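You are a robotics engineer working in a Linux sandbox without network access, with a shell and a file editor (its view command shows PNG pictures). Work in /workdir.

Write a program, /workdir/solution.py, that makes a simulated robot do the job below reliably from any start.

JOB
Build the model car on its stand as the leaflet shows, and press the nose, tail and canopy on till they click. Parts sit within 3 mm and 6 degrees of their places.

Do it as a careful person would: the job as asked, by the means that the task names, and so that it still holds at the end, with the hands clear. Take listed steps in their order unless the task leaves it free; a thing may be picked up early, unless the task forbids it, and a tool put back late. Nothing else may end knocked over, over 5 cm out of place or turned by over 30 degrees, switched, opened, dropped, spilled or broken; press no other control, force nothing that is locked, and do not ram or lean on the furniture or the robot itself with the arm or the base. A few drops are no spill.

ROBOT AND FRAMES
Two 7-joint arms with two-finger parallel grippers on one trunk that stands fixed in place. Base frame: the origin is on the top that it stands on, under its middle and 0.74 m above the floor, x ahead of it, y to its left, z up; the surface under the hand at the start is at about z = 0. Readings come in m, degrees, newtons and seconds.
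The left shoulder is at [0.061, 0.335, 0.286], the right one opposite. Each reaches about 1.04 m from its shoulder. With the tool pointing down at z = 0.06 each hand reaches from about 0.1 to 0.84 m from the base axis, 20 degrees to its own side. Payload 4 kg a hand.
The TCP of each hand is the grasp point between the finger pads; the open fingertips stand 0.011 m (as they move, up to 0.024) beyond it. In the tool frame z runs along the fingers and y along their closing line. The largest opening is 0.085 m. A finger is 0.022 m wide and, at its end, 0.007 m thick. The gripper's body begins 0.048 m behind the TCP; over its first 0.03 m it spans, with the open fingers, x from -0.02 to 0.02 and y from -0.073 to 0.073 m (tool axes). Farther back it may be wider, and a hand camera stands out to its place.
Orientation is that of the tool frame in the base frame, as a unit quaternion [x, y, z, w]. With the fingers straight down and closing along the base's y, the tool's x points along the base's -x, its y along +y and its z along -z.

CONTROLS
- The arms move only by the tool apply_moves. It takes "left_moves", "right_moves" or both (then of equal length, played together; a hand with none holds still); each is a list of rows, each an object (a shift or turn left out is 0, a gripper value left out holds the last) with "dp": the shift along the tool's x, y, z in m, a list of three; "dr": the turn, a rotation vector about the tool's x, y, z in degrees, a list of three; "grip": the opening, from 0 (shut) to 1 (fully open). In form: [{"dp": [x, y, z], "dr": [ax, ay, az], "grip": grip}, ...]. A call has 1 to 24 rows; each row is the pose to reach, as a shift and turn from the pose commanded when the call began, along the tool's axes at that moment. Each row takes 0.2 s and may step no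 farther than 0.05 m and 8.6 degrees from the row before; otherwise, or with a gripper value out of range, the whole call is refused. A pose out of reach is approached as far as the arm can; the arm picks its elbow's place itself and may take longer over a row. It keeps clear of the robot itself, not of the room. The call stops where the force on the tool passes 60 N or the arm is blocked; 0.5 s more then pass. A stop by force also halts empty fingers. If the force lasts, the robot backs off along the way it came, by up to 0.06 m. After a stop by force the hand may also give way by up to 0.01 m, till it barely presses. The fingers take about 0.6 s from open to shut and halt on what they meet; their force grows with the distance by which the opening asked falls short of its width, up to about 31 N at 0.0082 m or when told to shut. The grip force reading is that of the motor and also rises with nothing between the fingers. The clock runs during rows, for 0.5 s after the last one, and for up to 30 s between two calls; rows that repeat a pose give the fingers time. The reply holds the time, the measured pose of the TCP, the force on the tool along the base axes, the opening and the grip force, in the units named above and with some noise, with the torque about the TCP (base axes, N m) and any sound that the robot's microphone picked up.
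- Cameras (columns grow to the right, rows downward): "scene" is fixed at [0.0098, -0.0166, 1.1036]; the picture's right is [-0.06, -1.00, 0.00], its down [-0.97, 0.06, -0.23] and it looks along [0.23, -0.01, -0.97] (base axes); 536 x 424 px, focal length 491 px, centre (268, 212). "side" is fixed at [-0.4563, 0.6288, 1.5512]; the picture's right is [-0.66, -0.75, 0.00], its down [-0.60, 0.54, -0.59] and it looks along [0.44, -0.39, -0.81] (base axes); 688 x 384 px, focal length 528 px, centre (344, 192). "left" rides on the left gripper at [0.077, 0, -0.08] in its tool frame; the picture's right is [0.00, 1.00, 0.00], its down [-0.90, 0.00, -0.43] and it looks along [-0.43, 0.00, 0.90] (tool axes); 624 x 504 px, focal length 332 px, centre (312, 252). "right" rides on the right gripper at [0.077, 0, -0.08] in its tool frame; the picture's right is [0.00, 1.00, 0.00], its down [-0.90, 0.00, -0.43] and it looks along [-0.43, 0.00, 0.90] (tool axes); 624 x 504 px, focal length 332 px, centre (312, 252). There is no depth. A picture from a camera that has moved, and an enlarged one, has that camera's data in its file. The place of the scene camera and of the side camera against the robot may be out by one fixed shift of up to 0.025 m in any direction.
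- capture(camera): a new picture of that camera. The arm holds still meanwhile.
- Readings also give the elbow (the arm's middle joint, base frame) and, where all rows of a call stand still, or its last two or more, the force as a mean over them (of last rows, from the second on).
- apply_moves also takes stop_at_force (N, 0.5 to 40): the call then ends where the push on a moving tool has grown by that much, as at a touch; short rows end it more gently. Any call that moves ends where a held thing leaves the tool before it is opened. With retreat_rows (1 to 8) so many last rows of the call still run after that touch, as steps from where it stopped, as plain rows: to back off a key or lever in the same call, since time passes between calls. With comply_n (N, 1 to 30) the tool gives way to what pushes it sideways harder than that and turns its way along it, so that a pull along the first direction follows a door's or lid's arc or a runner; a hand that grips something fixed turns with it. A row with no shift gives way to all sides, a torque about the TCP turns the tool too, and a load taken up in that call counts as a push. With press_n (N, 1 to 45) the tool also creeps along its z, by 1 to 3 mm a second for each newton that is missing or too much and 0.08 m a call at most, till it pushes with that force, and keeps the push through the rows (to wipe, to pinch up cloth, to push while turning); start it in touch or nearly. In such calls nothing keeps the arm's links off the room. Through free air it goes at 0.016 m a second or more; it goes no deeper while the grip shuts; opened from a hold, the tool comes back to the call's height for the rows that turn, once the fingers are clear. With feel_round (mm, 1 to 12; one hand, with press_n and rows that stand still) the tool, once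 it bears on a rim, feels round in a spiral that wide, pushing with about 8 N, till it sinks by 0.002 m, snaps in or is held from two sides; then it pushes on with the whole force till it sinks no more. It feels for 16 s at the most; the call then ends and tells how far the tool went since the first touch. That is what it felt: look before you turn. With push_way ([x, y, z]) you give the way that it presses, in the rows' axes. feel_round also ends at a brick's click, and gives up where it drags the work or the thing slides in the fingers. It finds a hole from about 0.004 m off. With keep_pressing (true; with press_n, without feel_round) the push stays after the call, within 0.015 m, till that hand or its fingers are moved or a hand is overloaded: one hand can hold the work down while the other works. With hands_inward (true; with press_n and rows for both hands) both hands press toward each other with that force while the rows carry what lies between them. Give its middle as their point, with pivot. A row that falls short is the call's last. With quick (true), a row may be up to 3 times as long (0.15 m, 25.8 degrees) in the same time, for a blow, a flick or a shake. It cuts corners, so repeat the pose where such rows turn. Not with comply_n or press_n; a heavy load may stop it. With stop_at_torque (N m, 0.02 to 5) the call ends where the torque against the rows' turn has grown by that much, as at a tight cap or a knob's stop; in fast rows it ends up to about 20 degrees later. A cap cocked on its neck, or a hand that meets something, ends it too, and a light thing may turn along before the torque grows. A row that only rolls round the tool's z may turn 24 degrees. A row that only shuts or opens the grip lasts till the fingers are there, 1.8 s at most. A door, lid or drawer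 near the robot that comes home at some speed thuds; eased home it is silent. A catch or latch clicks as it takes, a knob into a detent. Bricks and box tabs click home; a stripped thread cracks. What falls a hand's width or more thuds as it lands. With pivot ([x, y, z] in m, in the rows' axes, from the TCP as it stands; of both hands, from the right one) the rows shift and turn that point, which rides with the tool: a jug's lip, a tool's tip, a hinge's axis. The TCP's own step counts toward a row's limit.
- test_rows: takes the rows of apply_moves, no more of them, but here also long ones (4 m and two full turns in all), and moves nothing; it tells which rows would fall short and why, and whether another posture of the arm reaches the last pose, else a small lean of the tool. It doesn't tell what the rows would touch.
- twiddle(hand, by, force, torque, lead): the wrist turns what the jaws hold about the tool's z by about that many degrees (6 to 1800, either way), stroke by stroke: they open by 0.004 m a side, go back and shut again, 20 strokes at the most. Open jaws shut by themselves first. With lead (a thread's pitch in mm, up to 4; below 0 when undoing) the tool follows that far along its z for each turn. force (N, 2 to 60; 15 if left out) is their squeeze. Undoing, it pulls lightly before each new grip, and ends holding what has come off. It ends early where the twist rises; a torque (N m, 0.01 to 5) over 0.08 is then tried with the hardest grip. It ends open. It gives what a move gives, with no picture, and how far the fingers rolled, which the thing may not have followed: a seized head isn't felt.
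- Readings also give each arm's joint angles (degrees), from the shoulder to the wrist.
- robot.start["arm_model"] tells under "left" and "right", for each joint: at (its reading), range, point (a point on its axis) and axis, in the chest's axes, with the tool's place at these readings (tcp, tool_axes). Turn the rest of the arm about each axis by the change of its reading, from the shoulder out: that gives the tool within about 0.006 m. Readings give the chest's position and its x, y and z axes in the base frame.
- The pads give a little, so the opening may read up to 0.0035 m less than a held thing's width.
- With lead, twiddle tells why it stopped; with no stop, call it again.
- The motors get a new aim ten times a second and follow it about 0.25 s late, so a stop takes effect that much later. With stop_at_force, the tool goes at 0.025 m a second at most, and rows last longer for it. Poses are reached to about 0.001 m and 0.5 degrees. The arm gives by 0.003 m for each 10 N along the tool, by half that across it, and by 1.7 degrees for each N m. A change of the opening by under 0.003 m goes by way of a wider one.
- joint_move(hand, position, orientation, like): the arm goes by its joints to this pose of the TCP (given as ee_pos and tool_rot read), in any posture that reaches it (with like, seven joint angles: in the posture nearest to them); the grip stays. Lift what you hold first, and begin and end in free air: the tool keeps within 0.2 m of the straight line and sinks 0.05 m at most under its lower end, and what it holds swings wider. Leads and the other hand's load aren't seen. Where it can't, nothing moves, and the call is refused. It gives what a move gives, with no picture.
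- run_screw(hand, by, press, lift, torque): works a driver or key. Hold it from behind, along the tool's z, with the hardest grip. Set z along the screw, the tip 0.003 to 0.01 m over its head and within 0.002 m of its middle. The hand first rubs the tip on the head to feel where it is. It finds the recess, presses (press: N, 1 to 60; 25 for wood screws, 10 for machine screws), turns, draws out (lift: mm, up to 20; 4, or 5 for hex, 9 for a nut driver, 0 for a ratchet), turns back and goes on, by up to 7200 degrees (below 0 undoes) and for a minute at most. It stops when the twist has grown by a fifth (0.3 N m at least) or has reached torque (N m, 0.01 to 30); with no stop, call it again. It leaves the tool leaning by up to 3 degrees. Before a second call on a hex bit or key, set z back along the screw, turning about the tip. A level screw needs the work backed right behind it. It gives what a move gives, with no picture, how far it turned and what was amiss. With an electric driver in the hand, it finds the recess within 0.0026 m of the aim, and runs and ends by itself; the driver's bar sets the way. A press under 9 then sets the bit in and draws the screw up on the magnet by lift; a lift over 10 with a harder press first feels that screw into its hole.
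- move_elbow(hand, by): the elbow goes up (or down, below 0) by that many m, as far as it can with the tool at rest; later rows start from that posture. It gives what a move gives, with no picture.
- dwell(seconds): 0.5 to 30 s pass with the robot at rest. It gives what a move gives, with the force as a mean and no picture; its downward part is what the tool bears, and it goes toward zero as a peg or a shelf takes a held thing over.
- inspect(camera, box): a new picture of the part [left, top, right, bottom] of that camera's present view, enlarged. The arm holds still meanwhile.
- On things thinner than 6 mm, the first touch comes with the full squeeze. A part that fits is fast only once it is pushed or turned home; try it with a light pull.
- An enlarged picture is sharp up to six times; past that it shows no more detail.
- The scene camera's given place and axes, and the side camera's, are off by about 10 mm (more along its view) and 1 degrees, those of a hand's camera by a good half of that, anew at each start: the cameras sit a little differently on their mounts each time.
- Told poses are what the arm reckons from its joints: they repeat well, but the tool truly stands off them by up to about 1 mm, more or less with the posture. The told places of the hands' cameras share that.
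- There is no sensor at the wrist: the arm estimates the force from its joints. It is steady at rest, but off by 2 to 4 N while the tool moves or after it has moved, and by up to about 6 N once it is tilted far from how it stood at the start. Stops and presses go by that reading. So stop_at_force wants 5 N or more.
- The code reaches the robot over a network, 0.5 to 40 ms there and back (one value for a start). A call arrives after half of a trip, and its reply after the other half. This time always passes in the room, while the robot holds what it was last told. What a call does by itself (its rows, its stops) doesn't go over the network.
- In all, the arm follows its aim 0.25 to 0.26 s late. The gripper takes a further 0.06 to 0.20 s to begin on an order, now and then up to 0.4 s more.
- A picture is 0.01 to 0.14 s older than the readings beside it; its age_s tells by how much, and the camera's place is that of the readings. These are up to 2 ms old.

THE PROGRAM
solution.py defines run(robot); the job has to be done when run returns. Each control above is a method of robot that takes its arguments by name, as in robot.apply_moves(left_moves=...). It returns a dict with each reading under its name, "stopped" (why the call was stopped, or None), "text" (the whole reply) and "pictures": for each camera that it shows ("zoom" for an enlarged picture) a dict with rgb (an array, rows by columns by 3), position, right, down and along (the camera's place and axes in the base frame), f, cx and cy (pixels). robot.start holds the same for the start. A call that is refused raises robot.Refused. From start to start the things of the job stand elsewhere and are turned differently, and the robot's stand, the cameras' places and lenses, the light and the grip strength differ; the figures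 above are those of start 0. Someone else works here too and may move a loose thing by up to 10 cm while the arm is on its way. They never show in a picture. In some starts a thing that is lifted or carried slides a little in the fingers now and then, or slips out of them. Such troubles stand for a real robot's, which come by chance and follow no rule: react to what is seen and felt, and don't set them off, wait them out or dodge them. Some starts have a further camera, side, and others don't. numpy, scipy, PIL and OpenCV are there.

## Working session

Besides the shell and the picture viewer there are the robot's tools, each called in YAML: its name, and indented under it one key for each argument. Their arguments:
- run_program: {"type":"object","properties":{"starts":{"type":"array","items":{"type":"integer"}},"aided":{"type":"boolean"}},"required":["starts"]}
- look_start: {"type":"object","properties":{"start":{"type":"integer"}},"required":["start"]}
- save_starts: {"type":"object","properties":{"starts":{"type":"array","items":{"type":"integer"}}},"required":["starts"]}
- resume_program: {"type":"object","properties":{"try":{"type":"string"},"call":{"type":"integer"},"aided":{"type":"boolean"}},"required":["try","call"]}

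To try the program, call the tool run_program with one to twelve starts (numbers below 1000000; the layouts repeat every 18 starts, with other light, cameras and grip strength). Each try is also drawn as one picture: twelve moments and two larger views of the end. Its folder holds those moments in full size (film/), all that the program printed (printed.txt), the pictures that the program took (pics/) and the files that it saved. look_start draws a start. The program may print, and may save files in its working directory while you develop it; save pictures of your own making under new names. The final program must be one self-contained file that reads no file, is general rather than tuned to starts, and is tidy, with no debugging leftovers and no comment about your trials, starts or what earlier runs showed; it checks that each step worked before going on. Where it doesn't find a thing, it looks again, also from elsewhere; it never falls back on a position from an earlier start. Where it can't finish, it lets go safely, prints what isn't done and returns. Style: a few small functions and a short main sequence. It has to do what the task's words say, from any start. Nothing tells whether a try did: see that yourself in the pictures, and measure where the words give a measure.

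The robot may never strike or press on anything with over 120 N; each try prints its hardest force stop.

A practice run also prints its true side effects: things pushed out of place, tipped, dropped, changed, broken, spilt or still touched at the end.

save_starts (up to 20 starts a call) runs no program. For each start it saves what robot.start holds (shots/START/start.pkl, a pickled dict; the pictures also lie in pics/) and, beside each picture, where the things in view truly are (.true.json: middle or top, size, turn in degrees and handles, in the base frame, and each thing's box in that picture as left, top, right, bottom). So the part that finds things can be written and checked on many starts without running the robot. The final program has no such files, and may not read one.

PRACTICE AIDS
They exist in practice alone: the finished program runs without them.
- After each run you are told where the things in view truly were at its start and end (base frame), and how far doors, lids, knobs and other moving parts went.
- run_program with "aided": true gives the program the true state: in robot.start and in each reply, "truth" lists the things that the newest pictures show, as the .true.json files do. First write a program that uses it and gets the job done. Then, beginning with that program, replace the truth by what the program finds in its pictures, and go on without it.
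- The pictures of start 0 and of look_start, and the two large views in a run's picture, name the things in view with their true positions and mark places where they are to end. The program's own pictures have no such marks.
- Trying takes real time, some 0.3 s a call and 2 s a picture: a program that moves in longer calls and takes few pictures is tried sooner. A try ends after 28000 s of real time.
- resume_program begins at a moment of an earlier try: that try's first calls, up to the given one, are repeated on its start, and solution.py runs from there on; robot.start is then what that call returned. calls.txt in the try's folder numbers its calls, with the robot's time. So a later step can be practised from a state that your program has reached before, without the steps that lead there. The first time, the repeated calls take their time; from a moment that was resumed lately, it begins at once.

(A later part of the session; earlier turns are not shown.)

run_program:
  starts: [126,127,128,129,130,131,132,133,134,135,136,137]

```text
start 126: the program ran to its end; ended at 905 s after 477 calls; force stops 0; side effects: none; picture: runs/041_start126/film.png
truly, at the start (base frame, m): wheel set middle [0.213, 0.174, 0.024], turned 70.0 degrees; model seat middle [0.414, -0.031, 0.027], turned -96.0 degrees; side panel middle [0.457, -0.156, 0.03], turned -144.0 degrees; wheel set middle [0.319, 0.339, 0.018], turned 87.0 degrees; model seat middle [0.167, -0.194, 0.009], turned 66.0 degrees; side panel middle [0.148, -0.065, 0.018], turned -115.0 degrees; battery block middle [0.456, 0.071, 0.017], turned 100.0 degrees; cabin floor middle [0.381, 0.094, 0.02], turned -87.0 degrees; dashboard middle [0.143, 0.008, 0.01], turned 99.0 degrees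; rear wing middle [0.383, -0.425, 0.021], turned 111.0 degrees; car nose middle [0.208, -0.319, 0.03], turned 84.0 degrees; car tail middle [0.434, -0.526, 0.027], turned 94.0 degrees; canopy middle [0.207, -0.424, 0.027], turned -101.0 degrees; orange t-shirt middle [0.615, -0.452, 0.044], its own corners (two of the hem, then the upper outer ends) [[0.521, -0.46, 0.003], [0.626, -0.433, 0.002], [0.534, -0.581, 0.012], [0.546, -0.392, 0.001]], the middle of its top edge [0.725, -0.484, 0.004], 12% lying open; car leaflet middle [0.624, -0.053, 0.133], turned -92.0 degrees; green t-shirt middle [0.626, 0.279, 0.046], its own corners (two of the hem, then the upper outer ends) [[0.725, 0.237, 0.002], [0.693, 0.255, 0.002], [0.723, 0.319, 0.031], [0.722, 0.305, 0.004]], the middle of its top edge [0.568, 0.301, 0.079], 13% lying open
truly, at the end (base frame, m): wheel set middle [0.305, -0.023, 0.046], turned 90.0 degrees; model seat middle [0.317, -0.081, 0.073], turned -90.0 degrees; side panel middle [0.343, -0.095, 0.058], turned 90.0 degrees; wheel set middle [0.305, -0.167, 0.046], turned 90.0 degrees; model seat middle [0.294, -0.081, 0.073], turned -91.0 degrees; side panel middle [0.267, -0.095, 0.058], turned -90.0 degrees; battery block middle [0.306, -0.095, 0.045], turned -90.0 degrees; cabin floor middle [0.305, -0.095, 0.058], turned -90.0 degrees; dashboard middle [0.305, -0.124, 0.068], turned -91.0 degrees; rear wing middle [0.305, -0.001, 0.084], turned 90.0 degrees; car nose middle [0.305, -0.174, 0.058], turned -90.0 degrees; car tail middle [0.305, -0.016, 0.061], turned -90.0 degrees; canopy middle [0.305, -0.095, 0.083], turned -90.0 degrees; green t-shirt middle [0.626, 0.279, 0.046], its own corners (two of the hem, then the upper outer ends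) [[0.725, 0.237, 0.002], [0.693, 0.255, 0.002], [0.723, 0.319, 0.031], [0.722, 0.305, 0.004]], the middle of its top edge [0.568, 0.301, 0.079], 13% lying open; orange t-shirt middle [0.615, -0.452, 0.044], its own corners (two of the hem, then the upper outer ends) [[0.521, -0.46, 0.003], [0.626, -0.433, 0.002], [0.534, -0.581, 0.012], [0.546, -0.392, 0.001]], the middle of its top edge [0.725, -0.484, 0.004], 12% lying open
Setback: the wheel set slipped out of the fingers.
Setback: the battery block slipped out of the fingers.
Setback: the seat is no longer there.
Setback: the side panel slipped out of the fingers.
Setback: the left arm refused: it found no way there; nothing moved.
Setback: the left arm refused: it found no way there; nothing moved.
The car is built.

start 127: the program ran to its end; ended at 690 s after 378 calls; force stops 0; side effects: none; picture: runs/041_start127/film.png
truly, at the start (base frame, m): wheel set middle [0.425, 0.311, 0.029], turned -90.0 degrees; model seat middle [0.414, 0.232, 0.027], turned -123.0 degrees; side panel middle [0.362, -0.194, 0.03], turned 0.0 degrees; wheel set middle [0.288, 0.47, 0.018], turned 62.0 degrees; model seat middle [0.377, 0.387, 0.015], turned 167.0 degrees; side panel middle [0.436, -0.024, 0.03], turned 163.0 degrees; battery block middle [0.451, 0.373, 0.012], turned 57.0 degrees; cabin floor middle [0.431, 0.122, 0.02], turned -170.0 degrees; dashboard middle [0.327, 0.203, 0.022], turned 14.0 degrees; rear wing middle [0.41, -0.348, 0.021], turned -170.0 degrees; car nose middle [0.176, -0.135, 0.026], turned 19.0 degrees; car tail middle [0.183, -0.281, 0.029], turned 178.0 degrees; canopy middle [0.214, -0.419, 0.025], turned 84.0 degrees; green t-shirt middle [0.626, 0.329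, 0.046], its own corners (two of the hem, then the upper outer ends) [[0.725, 0.287, 0.002], [0.693, 0.305, 0.002], [0.723, 0.369, 0.031], [0.722, 0.355, 0.004]], the middle of its top edge [0.568, 0.351, 0.079], 13% lying open; chassis stand middle [0.305, -0.045, 0.04], turned -90.0 degrees; car leaflet middle [0.634, -0.008, 0.133], turned -90.0 degrees
truly, at the end (base frame, m): wheel set middle [0.305, -0.117, 0.046], turned -90.0 degrees; model seat middle [0.293, -0.032, 0.073], turned -89.0 degrees; side panel middle [0.267, -0.045, 0.058], turned -90.0 degrees; wheel set middle [0.304, 0.028, 0.046], turned 90.0 degrees; model seat middle [0.316, -0.031, 0.073], turned -89.0 degrees; side panel middle [0.343, -0.045, 0.058], turned 90.0 degrees; battery block middle [0.305, -0.045, 0.045], turned -89.0 degrees; cabin floor middle [0.305, -0.045, 0.058], turned -89.0 degrees; dashboard middle [0.306, -0.075, 0.068], turned -89.0 degrees; rear wing middle [0.305, 0.049, 0.084], turned -90.0 degrees; car nose middle [0.305, -0.124, 0.058], turned -90.0 degrees; car tail middle [0.305, 0.034, 0.061], turned -90.0 degrees; canopy middle [0.305, -0.045, 0.083], turned -90.0 degrees; green t-shirt middle [0.626, 0.329, 0.046], its own corners (two of the hem, then the upper outer ends) [[0.725, 0.287, 0.002], [0.693, 0.305, 0.002], [0.723, 0.369, 0.031], [0.722, 0.355, 0.004]], the middle of its top edge [0.568, 0.351, 0.079], 13% lying open; orange t-shirt middle [0.615, -0.402, 0.044], its own corners (two of the hem, then the upper outer ends) [[0.521, -0.41, 0.003], [0.626, -0.383, 0.002], [0.534, -0.531, 0.012], [0.546, -0.342, 0.001]], the middle of its top edge [0.725, -0.434, 0.004], 12% lying open
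The car is built.

start 128: the program ran to its end; ended at 841 s after 435 calls; force stops 0; side effects: none; picture: runs/041_start128/film.png
truly, at the start (base frame, m): wheel set middle [0.428, 0.521, 0.024], turned -165.0 degrees; model seat middle [0.478, 0.384, 0.027], turned 168.0 degrees; side panel middle [0.472, 0.156, 0.03], turned 76.0 degrees; wheel set middle [0.301, 0.402, 0.03], turned 6.0 degrees; model seat middle [0.166, 0.288, 0.014], turned 13.0 degrees; side panel middle [0.167, 0.001, 0.018], turned 106.0 degrees; battery block middle [0.327, 0.549, 0.005], turned 128.0 degrees; cabin floor middle [0.153, 0.404, 0.008], turned 103.0 degrees; dashboard middle [0.164, 0.183, 0.01], turned -93.0 degrees; rear wing middle [0.332, -0.21, 0.021], turned -160.0 degrees; car nose middle [0.227, -0.123, 0.03], turned 178.0 degrees; car tail middle [0.454, -0.151, 0.033], turned 39.0 degrees; canopy middle [0.208, -0.236, 0.027], turned 162.0 degrees; green t-shirt middle [0.627, 0.479, 0.046], its own corners (two of the hem, then the upper outer ends) [[0.725, 0.436, 0.002], [0.693, 0.455, 0.002], [0.724, 0.519, 0.031], [0.723, 0.505, 0.004]], the middle of its top edge [0.568, 0.5, 0.079], 13% lying open; chassis stand middle [0.305, 0.105, 0.04], turned -90.0 degrees; coupe board middle [0.345, 0.105, 0.008], turned -90.0 degrees
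truly, at the end (base frame, m): wheel set middle [0.305, 0.033, 0.046], turned 90.0 degrees; model seat middle [0.317, 0.119, 0.073], turned -90.0 degrees; side panel middle [0.343, 0.105, 0.058], turned 90.0 degrees; wheel set middle [0.305, 0.177, 0.046], turned -90.0 degrees; model seat middle [0.294, 0.119, 0.073], turned -90.0 degrees; side panel middle [0.267, 0.105, 0.058], turned -90.0 degrees; battery block middle [0.305, 0.105, 0.045], turned 90.0 degrees; cabin floor middle [0.305, 0.106, 0.058], turned -90.0 degrees; dashboard middle [0.305, 0.076, 0.068], turned -90.0 degrees; rear wing middle [0.305, 0.199, 0.084], turned 90.0 degrees; car nose middle [0.305, 0.026, 0.058], turned -90.0 degrees; car tail middle [0.305, 0.184, 0.061], turned -90.0 degrees; canopy middle [0.305, 0.105, 0.083], turned -90.0 degrees; green t-shirt middle [0.627, 0.479, 0.046], its own corners (two of the hem, then the upper outer ends) [[0.725, 0.436, 0.002], [0.693, 0.455, 0.002], [0.724, 0.519, 0.031], [0.723, 0.505, 0.004]], the middle of its top edge [0.568, 0.5, 0.079], 13% lying open; orange t-shirt middle [0.615, -0.252, 0.044], its own corners (two of the hem, then the upper outer ends) [[0.521, -0.26, 0.003], [0.625, -0.233, 0.002], [0.534, -0.381, 0.012], [0.546, -0.193, 0.001]], the middle of its top edge [0.725, -0.284, 0.004], 12% lying open
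Setback: the side panel lies otherwise.
The car is built.

start 129: the program ran to its end; ended at 847 s after 445 calls; force stops 0; side effects: none; picture: runs/041_start129/film.png
truly, at the start (base frame, m): wheel set middle [0.152, 0.374, 0.018], turned 165.0 degrees; model seat middle [0.139, 0.275, 0.015], turned 1.0 degrees; side panel middle [0.154, -0.052, 0.018], turned -53.0 degrees; wheel set middle [0.344, 0.341, 0.03], turned -167.0 degrees; model seat middle [0.147, 0.034, 0.015], turned -76.0 degrees; side panel middle [0.465, 0.121, 0.03], turned -94.0 degrees; battery block middle [0.359, 0.175, 0.017], turned -180.0 degrees; cabin floor middle [0.259, 0.353, 0.02], turned 103.0 degrees; dashboard middle [0.134, 0.198, 0.01], turned -164.0 degrees; rear wing middle [0.453, -0.327, 0.021], turned -80.0 degrees; car nose middle [0.368, -0.42, 0.026], turned 138.0 degrees; car tail middle [0.346, -0.212, 0.033], turned 167.0 degrees; canopy middle [0.21, -0.279, 0.027], turned -24.0 degrees; car leaflet middle [0.619, -0.019, 0.133], turned -91.0 degrees; green t-shirt middle [0.626, 0.379, 0.046], its own corners (two of the hem, then the upper outer ends) [[0.725, 0.337, 0.002], [0.693, 0.355, 0.002], [0.723, 0.419, 0.031], [0.722, 0.405, 0.004]], the middle of its top edge [0.568, 0.401, 0.079], 13% lying open; chassis stand middle [0.305, 0.005, 0.04], turned -90.0 degrees
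truly, at the end (base frame, m): wheel set middle [0.305, 0.077, 0.046], turned 90.0 degrees; model seat middle [0.293, 0.018, 0.073], turned -90.0 degrees; side panel middle [0.267, 0.004, 0.058], turned -90.0 degrees; wheel set middle [0.305, -0.067, 0.046], turned -90.0 degrees; model seat middle [0.316, 0.018, 0.073], turned -90.0 degrees; side panel middle [0.343, 0.005, 0.058], turned 90.0 degrees; battery block middle [0.305, 0.005, 0.045], turned 90.0 degrees; cabin floor middle [0.305, 0.004, 0.058], turned -90.0 degrees; dashboard middle [0.305, -0.025, 0.068], turned -90.0 degrees; rear wing middle [0.305, 0.098, 0.084], turned 90.0 degrees; car nose middle [0.305, -0.074, 0.058], turned -90.0 degrees; car tail middle [0.305, 0.084, 0.061], turned -90.0 degrees; canopy middle [0.305, 0.005, 0.083], turned -90.0 degrees; green t-shirt middle [0.626, 0.379, 0.046], its own corners (two of the hem, then the upper outer ends) [[0.725, 0.337, 0.002], [0.693, 0.355, 0.002], [0.723, 0.419, 0.031], [0.722, 0.405, 0.004]], the middle of its top edge [0.568, 0.401, 0.079], 13% lying open; orange t-shirt middle [0.615, -0.352, 0.044], its own corners (two of the hem, then the upper outer ends) [[0.521, -0.36, 0.003], [0.626, -0.333, 0.002], [0.534, -0.481, 0.012], [0.546, -0.292, 0.001]], the middle of its top edge [0.725, -0.384, 0.004], 12% lying open
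Setback: the seat was not caught.
Setback: the side panel slipped out of the fingers.
Setback: the nose was not caught.
The car is built.

start 130: the program ran to its end; ended at 714 s after 403 calls; force stops 0; side effects: none; picture: runs/041_start130/film.png
truly, at the start (base frame, m): wheel set middle [0.419, 0.253, 0.018], turned -38.0 degrees; model seat middle [0.4, 0.006, 0.027], turned 109.0 degrees; side panel middle [0.322, -0.01, 0.03], turned -19.0 degrees; wheel set middle [0.205, -0.098, 0.03], turned -177.0 degrees; model seat middle [0.32, 0.119, 0.027], turned 146.0 degrees; side panel middle [0.162, -0.406, 0.024], turned 45.0 degrees; battery block middle [0.116, -0.098, 0.005], turned -49.0 degrees; cabin floor middle [0.26, 0.215, 0.018], turned 109.0 degrees; dashboard middle [0.341, 0.2, 0.022], turned 171.0 degrees; rear wing middle [0.444, -0.252, 0.021], turned 103.0 degrees; car nose middle [0.443, -0.578, 0.03], turned -174.0 degrees; car tail middle [0.389, -0.454, 0.033], turned -90.0 degrees; canopy middle [0.28, -0.403, 0.027], turned -120.0 degrees; orange t-shirt middle [0.615, -0.552, 0.044], its own corners (two of the hem, then the upper outer ends) [[0.521, -0.56, 0.003], [0.626, -0.533, 0.002], [0.534, -0.681, 0.012], [0.546, -0.492, 0.001]], the middle of its top edge [0.725, -0.584, 0.004], 12% lying open; car leaflet middle [0.629, -0.202, 0.133], turned -91.0 degrees; green t-shirt middle [0.626, 0.179, 0.046], its own corners (two of the hem, then the upper outer ends) [[0.725, 0.137, 0.002], [0.693, 0.155, 0.002], [0.723, 0.219, 0.031], [0.722, 0.205, 0.004]], the middle of its top edge [0.568, 0.201, 0.079], 13% lying open
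truly, at the end (base frame, m): wheel set middle [0.306, -0.122, 0.046], turned -90.0 degrees; model seat middle [0.317, -0.182, 0.073], turned -90.0 degrees; side panel middle [0.343, -0.195, 0.058], turned 90.0 degrees; wheel set middle [0.305, -0.267, 0.046], turned 90.0 degrees; model seat middle [0.294, -0.182, 0.073], turned -90.0 degrees; side panel middle [0.267, -0.195, 0.058], turned -90.0 degrees; battery block middle [0.305, -0.194, 0.045], turned -90.0 degrees; cabin floor middle [0.305, -0.195, 0.058], turned -90.0 degrees; dashboard middle [0.306, -0.225, 0.068], turned -90.0 degrees; rear wing middle [0.305, -0.101, 0.084], turned -90.0 degrees; car nose middle [0.305, -0.274, 0.058], turned -90.0 degrees; car tail middle [0.305, -0.116, 0.061], turned -90.0 degrees; canopy middle [0.305, -0.195, 0.083], turned -90.0 degrees; green t-shirt middle [0.626, 0.179, 0.046], its own corners (two of the hem, then the upper outer ends) [[0.725, 0.137, 0.002], [0.693, 0.155, 0.002], [0.723, 0.219, 0.031], [0.722, 0.205, 0.004]], the middle of its top edge [0.568, 0.201, 0.079], 13% lying open; orange t-shirt middle [0.615, -0.552, 0.044], its own corners (two of the hem, then the upper outer ends) [[0.521, -0.56, 0.003], [0.626, -0.533, 0.002], [0.534, -0.681, 0.012], [0.546, -0.492, 0.001]], the middle of its top edge [0.725, -0.584, 0.004], 12% lying open
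Setback: the side panel lies otherwise.
The car is built.

start 131: the program ran to its end; ended at 875 s after 458 calls; force stops 0; side effects: none; picture: runs/041_start131/film.png
truly, at the start (base frame, m): wheel set middle [0.463, 0.328, 0.024], turned -154.0 degrees; model seat middle [0.202, 0.119, 0.027], turned 16.0 degrees; side panel middle [0.285, 0.101, 0.03], turned 67.0 degrees; wheel set middle [0.397, 0.208, 0.03], turned 89.0 degrees; model seat middle [0.372, 0.339, 0.009], turned -7.0 degrees; side panel middle [0.428, -0.158, 0.03], turned -129.0 degrees; battery block middle [0.463, 0.124, 0.017], turned 38.0 degrees; cabin floor middle [0.204, 0.196, 0.02], turned -7.0 degrees; dashboard middle [0.163, 0.008, 0.01], turned -160.0 degrees; rear wing middle [0.417, -0.285, 0.021], turned 75.0 degrees; car nose middle [0.389, -0.394, 0.03], turned -159.0 degrees; car tail middle [0.314, -0.515, 0.029], turned -176.0 degrees; canopy middle [0.151, -0.124, 0.015], turned 106.0 degrees; car leaflet middle [0.62, -0.095, 0.133], turned -90.0 degrees; green t-shirt middle [0.626, 0.279, 0.046], its own corners (two of the hem, then the upper outer ends) [[0.725, 0.237, 0.002], [0.693, 0.255, 0.002], [0.723, 0.319, 0.031], [0.722, 0.305, 0.004]], the middle of its top edge [0.568, 0.301, 0.079], 13% lying open; coupe board middle [0.345, -0.095, 0.008], turned -90.0 degrees
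truly, at the end (base frame, m): wheel set middle [0.306, -0.167, 0.046], turned -90.0 degrees; model seat middle [0.317, -0.082, 0.073], turned -90.0 degrees; side panel middle [0.267, -0.095, 0.058], turned -90.0 degrees; wheel set middle [0.305, -0.023, 0.046], turned -90.0 degrees; model seat middle [0.293, -0.082, 0.073], turned -87.0 degrees; side panel middle [0.343, -0.095, 0.058], turned 90.0 degrees; battery block middle [0.305, -0.096, 0.045], turned -90.0 degrees; cabin floor middle [0.305, -0.095, 0.058], turned -90.0 degrees; dashboard middle [0.304, -0.125, 0.068], turned -90.0 degrees; rear wing middle [0.305, -0.002, 0.084], turned -90.0 degrees; car nose middle [0.305, -0.174, 0.058], turned -90.0 degrees; car tail middle [0.305, -0.016, 0.061], turned -90.0 degrees; canopy middle [0.305, -0.095, 0.083], turned -90.0 degrees; green t-shirt middle [0.626, 0.279, 0.046], its own corners (two of the hem, then the upper outer ends) [[0.725, 0.237, 0.002], [0.693, 0.255, 0.002], [0.723, 0.319, 0.031], [0.722, 0.305, 0.004]], the middle of its top edge [0.568, 0.301, 0.079], 13% lying open; orange t-shirt middle [0.615, -0.452, 0.044], its own corners (two of the hem, then the upper outer ends) [[0.521, -0.46, 0.003], [0.626, -0.433, 0.002], [0.534, -0.581, 0.012], [0.546, -0.392, 0.001]], the middle of its top edge [0.725, -0.484, 0.004], 12% lying open
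Setback: the battery block slipped out of the fingers.
Setback: the side panel slipped out of the fingers.
Setback: the side panel does not sit in its place.
Setback: the side panel lies otherwise.
Setback: the nose slipped out of the fingers.
The car is built.

start 132: the program ran to its end; ended at 831 s after 432 calls; force stops 0; side effects: none; picture: runs/041_start132/film.png
truly, at the start (base frame, m): wheel set middle [0.393, 0.418, 0.024], turned 61.0 degrees; model seat middle [0.393, -0.028, 0.027], turned 81.0 degrees; side panel middle [0.439, 0.138, 0.03], turned 158.0 degrees; wheel set middle [0.179, 0.218, 0.024], turned 55.0 degrees; model seat middle [0.208, -0.123, 0.027], turned 30.0 degrees; side panel middle [0.493, -0.051, 0.03], turned -80.0 degrees; battery block middle [0.313, 0.426, 0.011], turned 90.0 degrees; cabin floor middle [0.146, 0.06, 0.014], turned -140.0 degrees; dashboard middle [0.437, 0.192, 0.022], turned -94.0 degrees; rear wing middle [0.467, -0.201, 0.021], turned -106.0 degrees; car nose middle [0.144, -0.217, 0.018], turned -87.0 degrees; car tail middle [0.319, -0.213, 0.033], turned -42.0 degrees; canopy middle [0.396, -0.43, 0.021], turned -8.0 degrees; car leaflet middle [0.62, 0.005, 0.133], turned -90.0 degrees; coupe board middle [0.345, 0.005, 0.008], turned -90.0 degrees; chassis stand middle [0.305, 0.005, 0.04], turned -90.0 degrees
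truly, at the end (base frame, m): wheel set middle [0.306, -0.067, 0.046], turned -90.0 degrees; model seat middle [0.317, 0.019, 0.073], turned -90.0 degrees; side panel middle [0.343, 0.005, 0.058], turned 90.0 degrees; wheel set middle [0.305, 0.077, 0.046], turned 90.0 degrees; model seat middle [0.294, 0.019, 0.073], turned -90.0 degrees; side panel middle [0.267, 0.005, 0.058], turned -90.0 degrees; battery block middle [0.305, 0.005, 0.045], turned 90.0 degrees; cabin floor middle [0.305, 0.006, 0.058], turned -90.0 degrees; dashboard middle [0.305, -0.024, 0.068], turned -89.0 degrees; rear wing middle [0.305, 0.099, 0.084], turned 90.0 degrees; car nose middle [0.305, -0.074, 0.058], turned -90.0 degrees; car tail middle [0.305, 0.084, 0.061], turned -90.0 degrees; canopy middle [0.305, 0.005, 0.083], turned -89.0 degrees; green t-shirt middle [0.627, 0.379, 0.046], its own corners (two of the hem, then the upper outer ends) [[0.725, 0.336, 0.002], [0.693, 0.355, 0.002], [0.724, 0.419, 0.031], [0.723, 0.405, 0.004]], the middle of its top edge [0.568, 0.4, 0.079], 13% lying open; orange t-shirt middle [0.615, -0.352, 0.044], its own corners (two of the hem, then the upper outer ends) [[0.521, -0.36, 0.003], [0.625, -0.333, 0.002], [0.534, -0.481, 0.012], [0.546, -0.293, 0.001]], the middle of its top edge [0.725, -0.384, 0.004], 12% lying open
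Setback: the nose slipped out of the fingers.
The car is built.

start 133: the program ran to its end; ended at 701 s after 382 calls; force stops 0; side effects: none; picture: runs/041_start133/film.png
truly, at the start (base frame, m): wheel set middle [0.48, 0.398, 0.024], turned -12.0 degrees; model seat middle [0.359, 0.219, 0.027], turned 111.0 degrees; side panel middle [0.474, 0.075, 0.03], turned -115.0 degrees; wheel set middle [0.331, 0.305, 0.03], turned -96.0 degrees; model seat middle [0.409, 0.339, 0.027], turned 153.0 degrees; side panel middle [0.434, 0.249, 0.03], turned -109.0 degrees; battery block middle [0.177, 0.061, 0.012], turned -49.0 degrees; cabin floor middle [0.293, 0.438, 0.015], turned 136.0 degrees; dashboard middle [0.134, 0.231, 0.01], turned 172.0 degrees; rear wing middle [0.359, -0.322, 0.021], turned 58.0 degrees; car nose middle [0.375, -0.231, 0.03], turned -104.0 degrees; car tail middle [0.181, -0.09, 0.029], turned -169.0 degrees; canopy middle [0.177, -0.295, 0.024], turned 24.0 degrees; orange t-shirt middle [0.615, -0.352, 0.044], its own corners (two of the hem, then the upper outer ends) [[0.521, -0.36, 0.003], [0.626, -0.333, 0.002], [0.534, -0.481, 0.012], [0.546, -0.292, 0.001]], the middle of its top edge [0.725, -0.384, 0.004], 12% lying open; green t-shirt middle [0.626, 0.379, 0.046], its own corners (two of the hem, then the upper outer ends) [[0.725, 0.337, 0.002], [0.693, 0.355, 0.002], [0.723, 0.419, 0.031], [0.722, 0.405, 0.004]], the middle of its top edge [0.568, 0.401, 0.079], 13% lying open; car leaflet middle [0.634, 0.018, 0.133], turned -90.0 degrees
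truly, at the end (base frame, m): wheel set middle [0.305, -0.067, 0.046], turned -90.0 degrees; model seat middle [0.294, 0.018, 0.073], turned -90.0 degrees; side panel middle [0.343, 0.004, 0.058], turned 90.0 degrees; wheel set middle [0.305, 0.076, 0.046], turned -90.0 degrees; model seat middle [0.317, 0.018, 0.073], turned -90.0 degrees; side panel middle [0.267, 0.005, 0.058], turned -90.0 degrees; battery block middle [0.305, 0.004, 0.045], turned 90.0 degrees; cabin floor middle [0.305, 0.004, 0.058], turned -90.0 degrees; dashboard middle [0.305, -0.025, 0.068], turned -91.0 degrees; rear wing middle [0.305, 0.098, 0.084], turned 90.0 degrees; car nose middle [0.305, -0.074, 0.058], turned -90.0 degrees; car tail middle [0.305, 0.084, 0.061], turned -90.0 degrees; canopy middle [0.305, 0.005, 0.083], turned -90.0 degrees; orange t-shirt middle [0.615, -0.352, 0.044], its own corners (two of the hem, then the upper outer ends) [[0.521, -0.36, 0.003], [0.626, -0.333, 0.002], [0.534, -0.481, 0.012], [0.546, -0.292, 0.001]], the middle of its top edge [0.725, -0.384, 0.004], 12% lying open; green t-shirt middle [0.626, 0.379, 0.046], its own corners (two of the hem, then the upper outer ends) [[0.725, 0.337, 0.002], [0.693, 0.355, 0.002], [0.723, 0.419, 0.031], [0.722, 0.405, 0.004]], the middle of its top edge [0.568, 0.401, 0.079], 13% lying open
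The car is built.

start 134: the program ran to its end; ended at 760 s after 425 calls; force stops 0; side effects: none; picture: runs/041_start134/film.png
truly, at the start (base frame, m): wheel set middle [0.408, 0.342, 0.03], turned 77.0 degrees; model seat middle [0.35, -0.105, 0.027], turned -108.0 degrees; side panel middle [0.384, 0.076, 0.03], turned -31.0 degrees; wheel set middle [0.091, 0.2, 0.018], turned 125.0 degrees; model seat middle [0.416, -0.061, 0.027], turned 145.0 degrees; side panel middle [0.105, 0.024, 0.018], turned -80.0 degrees; battery block middle [0.383, 0.202, 0.017], turned 66.0 degrees; cabin floor middle [0.261, 0.239, 0.02], turned -23.0 degrees; dashboard middle [0.276, 0.366, 0.018], turned -173.0 degrees; rear wing middle [0.387, -0.342, 0.021], turned -175.0 degrees; car nose middle [0.279, -0.23, 0.03], turned -1.0 degrees; car tail middle [0.37, -0.255, 0.033], turned -90.0 degrees; canopy middle [0.286, -0.449, 0.026], turned 153.0 degrees; car leaflet middle [0.563, -0.037, 0.133], turned -89.0 degrees; orange t-shirt middle [0.565, -0.402, 0.044], its own corners (two of the hem, then the upper outer ends) [[0.471, -0.41, 0.003], [0.576, -0.383, 0.002], [0.484, -0.531, 0.012], [0.496, -0.342, 0.001]], the middle of its top edge [0.675, -0.434, 0.004], 12% lying open; green t-shirt middle [0.576, 0.329, 0.046], its own corners (two of the hem, then the upper outer ends) [[0.675, 0.287, 0.002], [0.643, 0.305, 0.002], [0.673, 0.369, 0.031], [0.672, 0.355, 0.004]], the middle of its top edge [0.518, 0.351, 0.079], 13% lying open
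truly, at the end (base frame, m): wheel set middle [0.255, -0.116, 0.046], turned -90.0 degrees; model seat middle [0.266, -0.032, 0.073], turned -90.0 degrees; side panel middle [0.293, -0.045, 0.058], turned 90.0 degrees; wheel set middle [0.255, 0.028, 0.046], turned -90.0 degrees; model seat middle [0.244, -0.031, 0.073], turned -90.0 degrees; side panel middle [0.217, -0.045, 0.058], turned -90.0 degrees; battery block middle [0.255, -0.044, 0.045], turned -90.0 degrees; cabin floor middle [0.255, -0.045, 0.058], turned -90.0 degrees; dashboard middle [0.255, -0.074, 0.068], turned -90.0 degrees; rear wing middle [0.255, 0.049, 0.084], turned -90.0 degrees; car nose middle [0.255, -0.123, 0.058], turned -90.0 degrees; car tail middle [0.255, 0.035, 0.061], turned -90.0 degrees; canopy middle [0.255, -0.044, 0.083], turned -90.0 degrees; green t-shirt middle [0.576, 0.329, 0.046], its own corners (two of the hem, then the upper outer ends) [[0.675, 0.287, 0.002], [0.643, 0.305, 0.002], [0.673, 0.369, 0.031], [0.672, 0.355, 0.004]], the middle of its top edge [0.518, 0.35, 0.079], 13% lying open; orange t-shirt middle [0.565, -0.402, 0.044], its own corners (two of the hem, then the upper outer ends) [[0.471, -0.41, 0.003], [0.576, -0.383, 0.002], [0.484, -0.531, 0.012], [0.496, -0.342, 0.001]], the middle of its top edge [0.675, -0.434, 0.004], 12% lying open
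The car is built.

start 135: the program ran to its end; ended at 716 s after 386 calls; force stops 0; side effects: none; picture: runs/041_start135/film.png
truly, at the start (base frame, m): wheel set middle [0.48, 0.376, 0.024], turned -13.0 degrees; model seat middle [0.398, -0.087, 0.027], turned 34.0 degrees; side panel middle [0.264, 0.304, 0.03], turned 85.0 degrees; wheel set middle [0.144, 0.228, 0.018], turned -120.0 degrees; model seat middle [0.159, 0.149, 0.015], turned 58.0 degrees; side panel middle [0.466, -0.022, 0.03], turned 88.0 degrees; battery block middle [0.328, 0.377, 0.011], turned 93.0 degrees; cabin floor middle [0.181, 0.348, 0.017], turned -24.0 degrees; dashboard middle [0.181, 0.071, 0.018], turned 110.0 degrees; rear wing middle [0.146, -0.248, 0.009], turned 152.0 degrees; car nose middle [0.422, -0.343, 0.03], turned 73.0 degrees; car tail middle [0.409, -0.235, 0.033], turned -168.0 degrees; canopy middle [0.339, -0.47, 0.023], turned 156.0 degrees; green t-shirt middle [0.626, 0.329, 0.046], its own corners (two of the hem, then the upper outer ends) [[0.725, 0.287, 0.002], [0.693, 0.305, 0.002], [0.723, 0.369, 0.031], [0.722, 0.355, 0.004]], the middle of its top edge [0.568, 0.351, 0.079], 13% lying open; chassis stand middle [0.305, -0.045, 0.04], turned -90.0 degrees; coupe board middle [0.345, -0.045, 0.008], turned -90.0 degrees
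truly, at the end (base frame, m): wheel set middle [0.305, -0.116, 0.046], turned 90.0 degrees; model seat middle [0.316, -0.031, 0.073], turned -90.0 degrees; side panel middle [0.267, -0.044, 0.058], turned -90.0 degrees; wheel set middle [0.304, 0.028, 0.046], turned -90.0 degrees; model seat middle [0.293, -0.031, 0.073], turned -90.0 degrees; side panel middle [0.343, -0.044, 0.058], turned 90.0 degrees; battery block middle [0.305, -0.044, 0.045], turned 90.0 degrees; cabin floor middle [0.305, -0.044, 0.058], turned -90.0 degrees; dashboard middle [0.305, -0.074, 0.068], turned -88.0 degrees; rear wing middle [0.305, 0.05, 0.084], turned 90.0 degrees; car nose middle [0.305, -0.123, 0.058], turned -90.0 degrees; car tail middle [0.305, 0.035, 0.061], turned -90.0 degrees; canopy middle [0.305, -0.044, 0.083], turned -90.0 degrees; green t-shirt middle [0.626, 0.329, 0.046], its own corners (two of the hem, then the upper outer ends) [[0.725, 0.287, 0.002], [0.693, 0.305, 0.002], [0.723, 0.369, 0.031], [0.722, 0.355, 0.004]], the middle of its top edge [0.568, 0.351, 0.079], 13% lying open; orange t-shirt middle [0.615, -0.402, 0.044], its own corners (two of the hem, then the upper outer ends) [[0.521, -0.41, 0.003], [0.626, -0.383, 0.002], [0.534, -0.531, 0.012], [0.546, -0.342, 0.001]], the middle of its top edge [0.725, -0.434, 0.004], 12% lying open
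The car is built.

start 136: the program ran to its end; ended at 794 s after 424 calls; force stops 0; side effects: none; picture: runs/041_start136/film.png
truly, at the start (base frame, m): wheel set middle [0.388, 0.454, 0.018], turned 103.0 degrees; model seat middle [0.466, 0.431, 0.009], turned -172.0 degrees; side panel middle [0.169, 0.054, 0.025], turned 159.0 degrees; wheel set middle [0.212, 0.4, 0.024], turned 92.0 degrees; model seat middle [0.164, -0.051, 0.014], turned 27.0 degrees; side panel middle [0.488, -0.094, 0.03], turned -79.0 degrees; battery block middle [0.085, 0.122, 0.005], turned -172.0 degrees; cabin floor middle [0.269, 0.243, 0.02], turned 20.0 degrees; dashboard middle [0.415, 0.242, 0.022], turned -43.0 degrees; rear wing middle [0.384, -0.384, 0.016], turned 6.0 degrees; car nose middle [0.207, -0.201, 0.03], turned 144.0 degrees; car tail middle [0.422, -0.148, 0.033], turned -173.0 degrees; canopy middle [0.208, -0.394, 0.024], turned 30.0 degrees; green t-shirt middle [0.627, 0.379, 0.046], its own corners (two of the hem, then the upper outer ends) [[0.725, 0.336, 0.002], [0.693, 0.355, 0.002], [0.724, 0.419, 0.031], [0.723, 0.405, 0.004]], the middle of its top edge [0.568, 0.4, 0.079], 13% lying open; chassis stand middle [0.305, 0.005, 0.04], turned -90.0 degrees; coupe board middle [0.345, 0.005, 0.008], turned -90.0 degrees
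truly, at the end (base frame, m): wheel set middle [0.305, -0.067, 0.046], turned 90.0 degrees; model seat middle [0.317, 0.018, 0.073], turned -90.0 degrees; side panel middle [0.267, 0.005, 0.058], turned -90.0 degrees; wheel set middle [0.305, 0.077, 0.046], turned 90.0 degrees; model seat middle [0.294, 0.018, 0.073], turned -90.0 degrees; side panel middle [0.343, 0.005, 0.058], turned 90.0 degrees; battery block middle [0.305, 0.005, 0.045], turned -90.0 degrees; cabin floor middle [0.305, 0.005, 0.058], turned -90.0 degrees; dashboard middle [0.306, -0.026, 0.068], turned -90.0 degrees; rear wing middle [0.305, 0.099, 0.084], turned -90.0 degrees; car nose middle [0.305, -0.074, 0.058], turned -90.0 degrees; car tail middle [0.305, 0.084, 0.061], turned -90.0 degrees; canopy middle [0.305, 0.005, 0.083], turned -90.0 degrees; green t-shirt middle [0.627, 0.379, 0.046], its own corners (two of the hem, then the upper outer ends) [[0.725, 0.336, 0.002], [0.693, 0.355, 0.002], [0.724, 0.419, 0.031], [0.723, 0.405, 0.004]], the middle of its top edge [0.568, 0.4, 0.079], 13% lying open; orange t-shirt middle [0.615, -0.352, 0.044], its own corners (two of the hem, then the upper outer ends) [[0.521, -0.36, 0.003], [0.625, -0.333, 0.002], [0.534, -0.481, 0.012], [0.546, -0.293, 0.001]], the middle of its top edge [0.725, -0.384, 0.004], 12% lying open
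Setback: stopped in row 5 (right hand): the arm was blocked (upper arm on something outside); the commanded pose is now the measured one.
The car is built.

start 137: the program ran to its end; ended at 891 s after 471 calls; force stops 0; side effects: none; picture: runs/041_start137/film.png
truly, at the start (base frame, m): wheel set middle [0.452, 0.183, 0.03], turned 68.0 degrees; model seat middle [0.214, 0.433, 0.009], turned -172.0 degrees; side panel middle [0.219, 0.175, 0.03], turned -176.0 degrees; wheel set middle [0.44, 0.258, 0.03], turned 95.0 degrees; model seat middle [0.21, -0.025, 0.027], turned 148.0 degrees; side panel middle [0.432, -0.103, 0.03], turned -30.0 degrees; battery block middle [0.339, 0.317, 0.017], turned 117.0 degrees; cabin floor middle [0.38, 0.456, 0.008], turned 96.0 degrees; dashboard middle [0.201, 0.357, 0.022], turned -34.0 degrees; rear wing middle [0.464, -0.33, 0.021], turned -113.0 degrees; car nose middle [0.16, -0.177, 0.025], turned -49.0 degrees; car tail middle [0.344, -0.328, 0.033], turned 75.0 degrees; canopy middle [0.187, -0.345, 0.025], turned -80.0 degrees; car leaflet middle [0.62, 0.005, 0.133], turned -90.0 degrees; chassis stand middle [0.305, 0.005, 0.04], turned -90.0 degrees; coupe board middle [0.345, 0.005, 0.008], turned -90.0 degrees
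truly, at the end (base frame, m): wheel set middle [0.306, -0.067, 0.046], turned 90.0 degrees; model seat middle [0.293, 0.019, 0.073], turned -90.0 degrees; side panel middle [0.267, 0.005, 0.058], turned -90.0 degrees; wheel set middle [0.305, 0.077, 0.046], turned 90.0 degrees; model seat middle [0.316, 0.019, 0.073], turned -90.0 degrees; side panel middle [0.343, 0.005, 0.058], turned 90.0 degrees; battery block middle [0.305, 0.005, 0.045], turned -90.0 degrees; cabin floor middle [0.305, 0.006, 0.058], turned -90.0 degrees; dashboard middle [0.304, -0.024, 0.068], turned -90.0 degrees; rear wing middle [0.305, 0.099, 0.084], turned -90.0 degrees; car nose middle [0.305, -0.074, 0.058], turned -90.0 degrees; car tail middle [0.305, 0.084, 0.061], turned -90.0 degrees; canopy middle [0.305, 0.005, 0.083], turned -90.0 degrees; green t-shirt middle [0.626, 0.379, 0.046], its own corners (two of the hem, then the upper outer ends) [[0.725, 0.337, 0.002], [0.693, 0.355, 0.002], [0.723, 0.419, 0.031], [0.722, 0.405, 0.004]], the middle of its top edge [0.568, 0.401, 0.079], 13% lying open; orange t-shirt middle [0.615, -0.352, 0.044], its own corners (two of the hem, then the upper outer ends) [[0.521, -0.36, 0.003], [0.626, -0.333, 0.002], [0.534, -0.481, 0.012], [0.546, -0.292, 0.001]], the middle of its top edge [0.725, -0.384, 0.004], 12% lying open
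Setback: the canopy cannot be gripped where it lies.
Setback: the canopy cannot be gripped where it lies.
Setback: the canopy cannot be gripped where it lies.
Setback: the canopy cannot be gripped where it lies.
The car is built.
```

```bash
cd /workdir; ls runs/041_start136; grep -n -i "block" runs/041_start136/calls.txt | head; head -5 runs/041_start136/calls.txt | cut -c1-300; cat src/5_arm.py
```

```text
calls.txt
film
film.png
pics
printed.txt
solution.py
1 5.3 s apply_moves
2 6.5 s apply_moves
3 11.8 s apply_moves
4 12.9 s apply_moves
5 12.9 s capture
# ---------------------------------------------------------------- the arms

WRIST = 0.31
FULLY_OPEN = 0.085
BACK_OFF = pose(-0.07 * Z)


def downward(position, heading):
    """The tool pointing straight down, with its camera on the side given in degrees about z."""
    return pose(position) @ turn(Z, heading) @ turn(X, 180)


def raised(tools, height):
    tools = np.array(tools)
    tools[..., 2, 3] = np.maximum(tools[..., 2, 3], height)
    return tools


class Linkage:
    """An arm's joints, to tell which poses it can take."""

    def __init__(self, model, chest):
        self.zero, self.limits = np.radians(model['at']), np.add(model['range'], np.outer((0, 0, 0, 0, 5, 5, 10), SIDES))
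        self.pivots, self.axes = np.add(model['point'], chest), unit(np.array(model['axis']))
        self.zero_tool = frame(np.add(model['tcp'], chest), np.array(model['tool_axes'][2]), model['tool_axes'][0])

    def forward(self, angles):
        """For rows of joint angles (rad): the tool's poses, and the joints' places and axes."""
        chain, places, axes = np.tile(np.eye(4), (len(angles), 1, 1)), [], []
        for pivot, axis, change in zip(self.pivots, self.axes, (angles - self.zero).T):
            places.append(chain[:, :3, :3] @ pivot + chain[:, :3, 3])
            axes.append(chain[:, :3, :3] @ axis)
            link = np.tile(np.eye(4), (len(angles), 1, 1))
            link[:, :3, :3] = Rotation.from_rotvec(np.outer(change, axis)).as_matrix()
            link[:, :3, 3] = pivot - link[:, :3, :3] @ pivot
            chain = chain @ link
        return chain @ self.zero_tool, np.stack(places, 1), np.stack(axes, 1)

    def postures(self, tools):
        """Elbow-up joint angles for tool poses, and the degrees left till a limit or the robot itself is met."""
        tools = np.reshape(tools, (-1, 4, 4))
        wrists = tools[:, :3, 3] - WRIST * tools[:, :3, 2]
        angles = np.tile(np.radians([0, 25, 0, 90, 0, 60, 0]), (len(tools), 1))
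        angles[:, 0] = np.arctan2(*(wrists - self.pivots[0]).T[1::-1]) * self.axes[0, 2]
        for round_ in range(16):
            reached, places, axes = self.forward(angles)
            wrist = reached[:, :3, 3] - WRIST * reached[:, :3, 2]
            turns = np.radians(rotation_vector(tools @ inv(reached)))
            if round_ == 0:
                angles[:, 6] = (turns * axes[:, 6]).sum(1)
                continue
            error = np.hstack([wrists - wrist, 0.3 * turns])
            effect = np.concatenate([np.cross(axes, wrist[:, None] - places), 0.3 * axes], 2)
            effect[:, 2] = 0
            step = (effect @ np.linalg.solve(effect.swapaxes(1, 2) @ effect + 1e-4 * np.eye(6), error[..., None]))[..., 0]
            angles += step / np.maximum(1, 2 * np.abs(step).max(1, keepdims=True))
        angles = (np.degrees(angles) + 180) % 360 - 180
        spare = np.minimum(angles - self.limits[:, 0], self.limits[:, 1] - angles).min(1)
        spans = np.linspace(wrists, (wrists + self.pivots[0]) / 2, 8)[..., :2]
        from_trunk, from_other_arm = np.maximum(spans, (0, -np.inf)), spans - self.pivots[0, :2] * (1, -1)
        room = 300 * np.minimum(norm(from_trunk, axis=-1) - 0.08, norm(from_other_arm, axis=-1) - 0.13)
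        spare = np.min([spare, angles[:, 3] - 20, room[0], np.maximum(room.min(0), 3)], axis=0)
        return angles, np.where(norm(error, axis=1) < 0.002, spare, -90)


class Arm:
    """One arm with its gripper and camera.

    Its offsets bring the told places of its tool and camera into line with each other and with the other arm's,
    and its mount corrects how the camera sits. What it holds is a body in the tool's frame. It travels above
    the skyline and left of the wall. Its troubles are the goals at which something went wrong.
    """

    def __init__(self, robot, name, sounds):
        self.robot, self.name, self.reply, self.sounds = robot, name, robot.start, sounds
        self.side = 1 if name == 'left' else -1
        self.linkage = Linkage(robot.start['arm_model'][name], robot.start['chest position'])
        self.tool_offset, self.camera_offset, self.mount, self.board_colour = np.zeros(3), np.zeros(3), np.eye(4), None
        self.held, self.held_width, self.skyline, self.wall, self.troubles = None, 0, 0.1, -np.inf, []
        self.aim = self.goal = self.start_tool = self.tool

    def reading(self, what):
        return np.array(self.reply[f'{self.name}_{what}'])

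    @property
    def tool(self):
        return pose(self.reading('ee_pos') + self.tool_offset, Rotation.from_quat(self.reading('tool_rot')).as_matrix())

    @property
    def opening(self):
        return float(self.reading('width'))

    @property
    def grasp(self):
        return Grasp(inv(self.held.pose), self.held_width)

    def shift_readings(self, shift):
        self.tool_offset, self.aim = self.tool_offset + shift, pose(shift) @ self.aim

    def strain(self, tools):
        """How awkward it is to take each pose, and to back off and rise from it; endless where that can't be done."""
        tools = np.reshape(tools, (-1, 4, 4))
        cornered = (tools[:, 0, 3] < 0.08) & (tools[:, 1, 3] < self.wall + 0.25)
        costs, fair = np.full(len(tools), np.inf), (tools[:, 2, 2] < -0.3) & ~cornered
        if fair.any():
            low = np.array([tools[fair], tools[fair] @ BACK_OFF])
            spare = self.linkage.postures([low, raised(low, 0.17)])[1].reshape(4, -1).min(0)
            costs[fair] = np.where(spare > 2, 30 / spare, np.inf)
        for trouble in self.troubles:
            costs += (norm((tools - trouble)[:, :2, 3], axis=1) < 0.08) * (1 + 5 * (angle_between(trouble, tools) < 20))
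        costs += 6 * (1 + tools[:, 2, 2]) + 40 * np.maximum(-self.side * tools[:, 1, 3] - 0.1, 0)
        return np.where(costs < 32, costs, np.inf)

    def call(self, control, **arguments):
        """Runs one of the robot's controls and notes what was heard; gives the reply."""
        try:
            reply = control(**arguments)
        except self.robot.Refused as refusal:
            log('  refused', refusal)
            raise OutOfReach(f'the {self.name} arm refused: {refusal}') from refusal
        self.sounds += [line for line in reply['text'].splitlines() if line.startswith('heard')]
        return reply

    def follow(self, path, opening=None, **options):
        """Moves through the poses, a row each; gives why it stopped early, if it did."""
        grip = {} if opening is None else {'grip': float(np.clip(opening / FULLY_OPEN, 0, 1))}
        for first in range(0, len(path), 24):
            steps = inv(self.aim) @ np.array(path[first:first + 24])
            rows = [{'dp': step[:3, 3].tolist(), 'dr': rotation_vector(step).tolist(), **grip} for step in steps]
            self.reply = self.call(self.robot.apply_moves, **{f'{self.name}_moves': rows}, **options)
            if stopped := self.arrive(self.aim @ steps[-1]):
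                return stopped
        return None

    def arrive(self, aim):
        """Takes note of where a move ended and whether the part is still held; gives why it fell short, if it did."""
        stopped = self.reply['stopped'] or ('out of reach' if 'out of reach' in self.reply['text'] else None)
        self.aim = self.tool if stopped else aim
        if self.name == 'right' and self.reading('elbow')[1] < -0.5: log('  wide', self.reading('elbow'), self.tool[:3, 3], self.tool[:3, 2], self.reading('joint angles'))
        if stopped: log('  stopped', self.name, stopped[:150], self.reading('force'), self.tool[:3, 3])
        if self.held and ('left the tool' in (stopped or '') or self.opening < min(self.held_width - 4 * MM, 4 * MM)):
            name, self.held = self.held.shape.name, None
            raise Slip(f'the {name} slipped out of the fingers')
        return stopped

    def glide(self, waypoints, opening=None, pace=1.0):
        """Moves through free air along the waypoints, easing in and out, and comes to rest."""
        poses = np.array([self.aim, *waypoints])
        steps = inv(poses[:-1]) @ poses[1:]
        rows = np.maximum(norm(steps[:, :3, 3], axis=1) / 0.045, norm(rotation_vector(steps), axis=1) / 8) / pace
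        marks = np.concatenate([[0], np.cumsum(rows + 1e-6)])
        speeds = np.array([0.4] + [1] * int(marks[-1] + 0.95) + [0.5, 0.15, 0])
        places = np.interp(np.cumsum(speeds) / speeds.sum() * marks[-1], marks, np.arange(len(marks)))
        legs = np.minimum(places.astype(int), len(steps) - 1)
        stopped = self.follow([between(poses[k], poses[k + 1], at - k) for k, at in zip(legs, places)], opening)
        if stopped or norm((self.tool - self.aim)[:3, 3]) > 5 * MM or angle_between(self.tool, self.aim) > 3:
            log('  short', self.name, (self.tool - self.aim)[:3, 3] / MM, self.reading('joint angles'), self.reading('force'))
            self.aim = self.tool
            raise Setback(stopped) if self.reply['stopped'] else OutOfReach(f'the {self.name} arm fell short')
        self.aim = between(self.aim, self.tool, 0.4)

    def creep(self, goal, force, speed=0.01):
        """Moves slowly to the goal, or till it meets that force; gives how far from the goal it ended."""
        rows = max(norm((goal - self.aim)[:3, 3]) / (0.2 * speed), angle_between(goal, self.aim) / 3)
        self.follow([between(self.aim, goal, share) for share in np.linspace(0, 1, int(rows) + 2)[1:]], stop_at_force=force)
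        return norm((goal - self.tool)[:3, 3])

    def aloft(self, tools, spare=0.0):
        """The poses, raised till the hand and what it holds are that far above the skyline."""
        lowest = (np.array(tools)[..., 2, :3] @ self.held.corners.T).min(-1) if self.held else -0.05
        return raised(tools, self.skyline + spare - np.minimum(lowest, -0.03))

    def travel(self, goal, opening=None):
        """Goes up, across and down to the goal: by rows, or by the joints to untangle the arm or keep its elbow off the wall."""
        self.goal, (start, end) = goal, self.aloft([self.aim, goal])
        first, last = self.linkage.postures([start, end])[0]
        across, joints, _ = self.linkage.forward(np.radians(np.linspace(first, last, 12)))
        log('  elbow', self.name, self.reading('elbow'), joints[0, 3])
        across[:, 2, 3] = np.linspace(start[2, 3], end[2, 3], 12)
        across[:, 0, 3] = np.minimum(across[:, 0, 3], max(start[0, 3], end[0, 3], 0.35))
        across[:, 1, 3] = np.maximum(across[:, 1, 3], self.wall + 0.115)
        ways = [lambda: self.glide([start, *self.aloft(across[1:-1]), end, goal], opening), lambda: self.swing(goal, last, opening)]
        self.raise_elbow(joints[0, 3])
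        tangled, elbows = np.abs(first - self.reading('joint angles')).max() > 100, joints[:, 3, 1]
        if tangled or elbows[-1] < min(self.wall + 0.25, elbows[0] - 0.02):
            ways.reverse()
        try:
            ways[0]()
        except OutOfReach:
            ways[1]()

    def raise_elbow(self, upright):
        """Brings an elbow that has strayed toward the wall back to near its upright place."""
        for _ in range(5):
            if self.reading('elbow')[1] < min(upright[1] - 0.07, self.wall + 0.4):
                with suppress(OutOfReach):
                    self.reply = self.call(self.robot.move_elbow, hand=self.name, by=0.2)
                    log('  raised', self.reading('elbow'), self.reading('joint angles'))
                    self.arrive(self.aim)

    def swing(self, goal, angles, opening):
        """Goes to the goal from above, taking on the posture nearest to these joint angles."""
        log('  swing', angles, self.reading('joint angles'))
        start, end = self.aloft([self.aim, goal], 0.05)
        with suppress(OutOfReach):
            self.glide([start])
        self.reply = self.call(self.robot.joint_move, hand=self.name, position=(end[:3, 3] - self.tool_offset).tolist(),
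                               orientation=Rotation.from_matrix(end[:3, :3]).as_quat().tolist(), like=angles.tolist())
        if stopped := self.arrive(end):
            raise Setback(stopped)
        self.glide([goal], opening)

    def take(self, body, grasp):
        """Moves the open fingers round the body and shuts them on it."""
        tool = body.pose @ grasp.tool
        self.glide([tool @ pose(-0.055 * Z)], grasp.width + SPREAD, pace=0.4)
        if self.creep(tool, 10, speed=0.025) > 3 * MM:
            log('  short', (inv(tool) @ self.tool)[:3, 3] / MM, self.reading('joint angles'), self.reading('force'))
            raise Setback(f'something is in the way of the {body.shape.name}')
        self.follow([self.aim] * 2, 0)
        log('  gripped', self.opening, grasp.width, self.reading('finger_force'), self.reading('force'), (inv(self.tool) @ tool)[:3, 3] / MM)
        if abs(self.opening - grasp.width) > 4 * MM:
            self.let_go(max(self.opening, grasp.width) + SPREAD)
            raise Setback(f'the {body.shape.name} was not caught')
        self.held, self.held_width = body.moved(inv(self.tool)), max(self.opening, grasp.width)

    def let_go(self, opening):
        """Opens the fingers that far and backs off."""
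        self.held = None
        self.follow([self.aim] * 2, opening)
        self.glide([self.aim @ BACK_OFF], pace=0.3)

    def touch(self, tool):
        """Comes down with shut fingers till they touch something, which they should at this pose."""
        self.travel(pose(0.05 * Z) @ tool, 0)
        self.creep(pose(0.02 * Z) @ tool, 7, speed=0.025)
        self.creep(pose(-MM * Z) @ tool, 7)

    def lift_off(self):
        """Rises from what the fingers have been pressing."""
        self.aim = self.tool
        self.follow([pose(rise * Z) @ self.aim for rise in (0.005, 0.015, 0.025, 0.025, 0.025)])
        self.aim = self.tool

    def look(self, points=None, border=0.0):
        """A picture from the hand, enlarged to these points and a border (m) round them."""
        setting = self.camera_offset, self.mount, [hand_at(self.tool, self.opening)], self.board_colour
        if points is None:
            return View(self.call(self.robot.capture, camera=self.name)['pictures'][self.name], *setting)
        whole = View(self.robot.start['pictures'][self.name])
        whole.pose = self.tool @ inv(self.start_tool) @ whole.told @ self.mount
        pixels = np.clip(whole.project(points), 0, whole.size)
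        needed = np.ptp(pixels, axis=0) + 2 * border * whole.scale(points.mean(0))
        size = whole.size * np.clip((needed / whole.size).max(), 1 / 6, 0.98)
        corner = np.clip((pixels.min(0) + pixels.max(0) - size) / 2, 0, whole.size - size)
        reply = self.call(self.robot.inspect, camera=self.name, box=[round(value) for value in (*corner, *(corner + size))])
        return View(reply['pictures']['zoom'], *setting)
```

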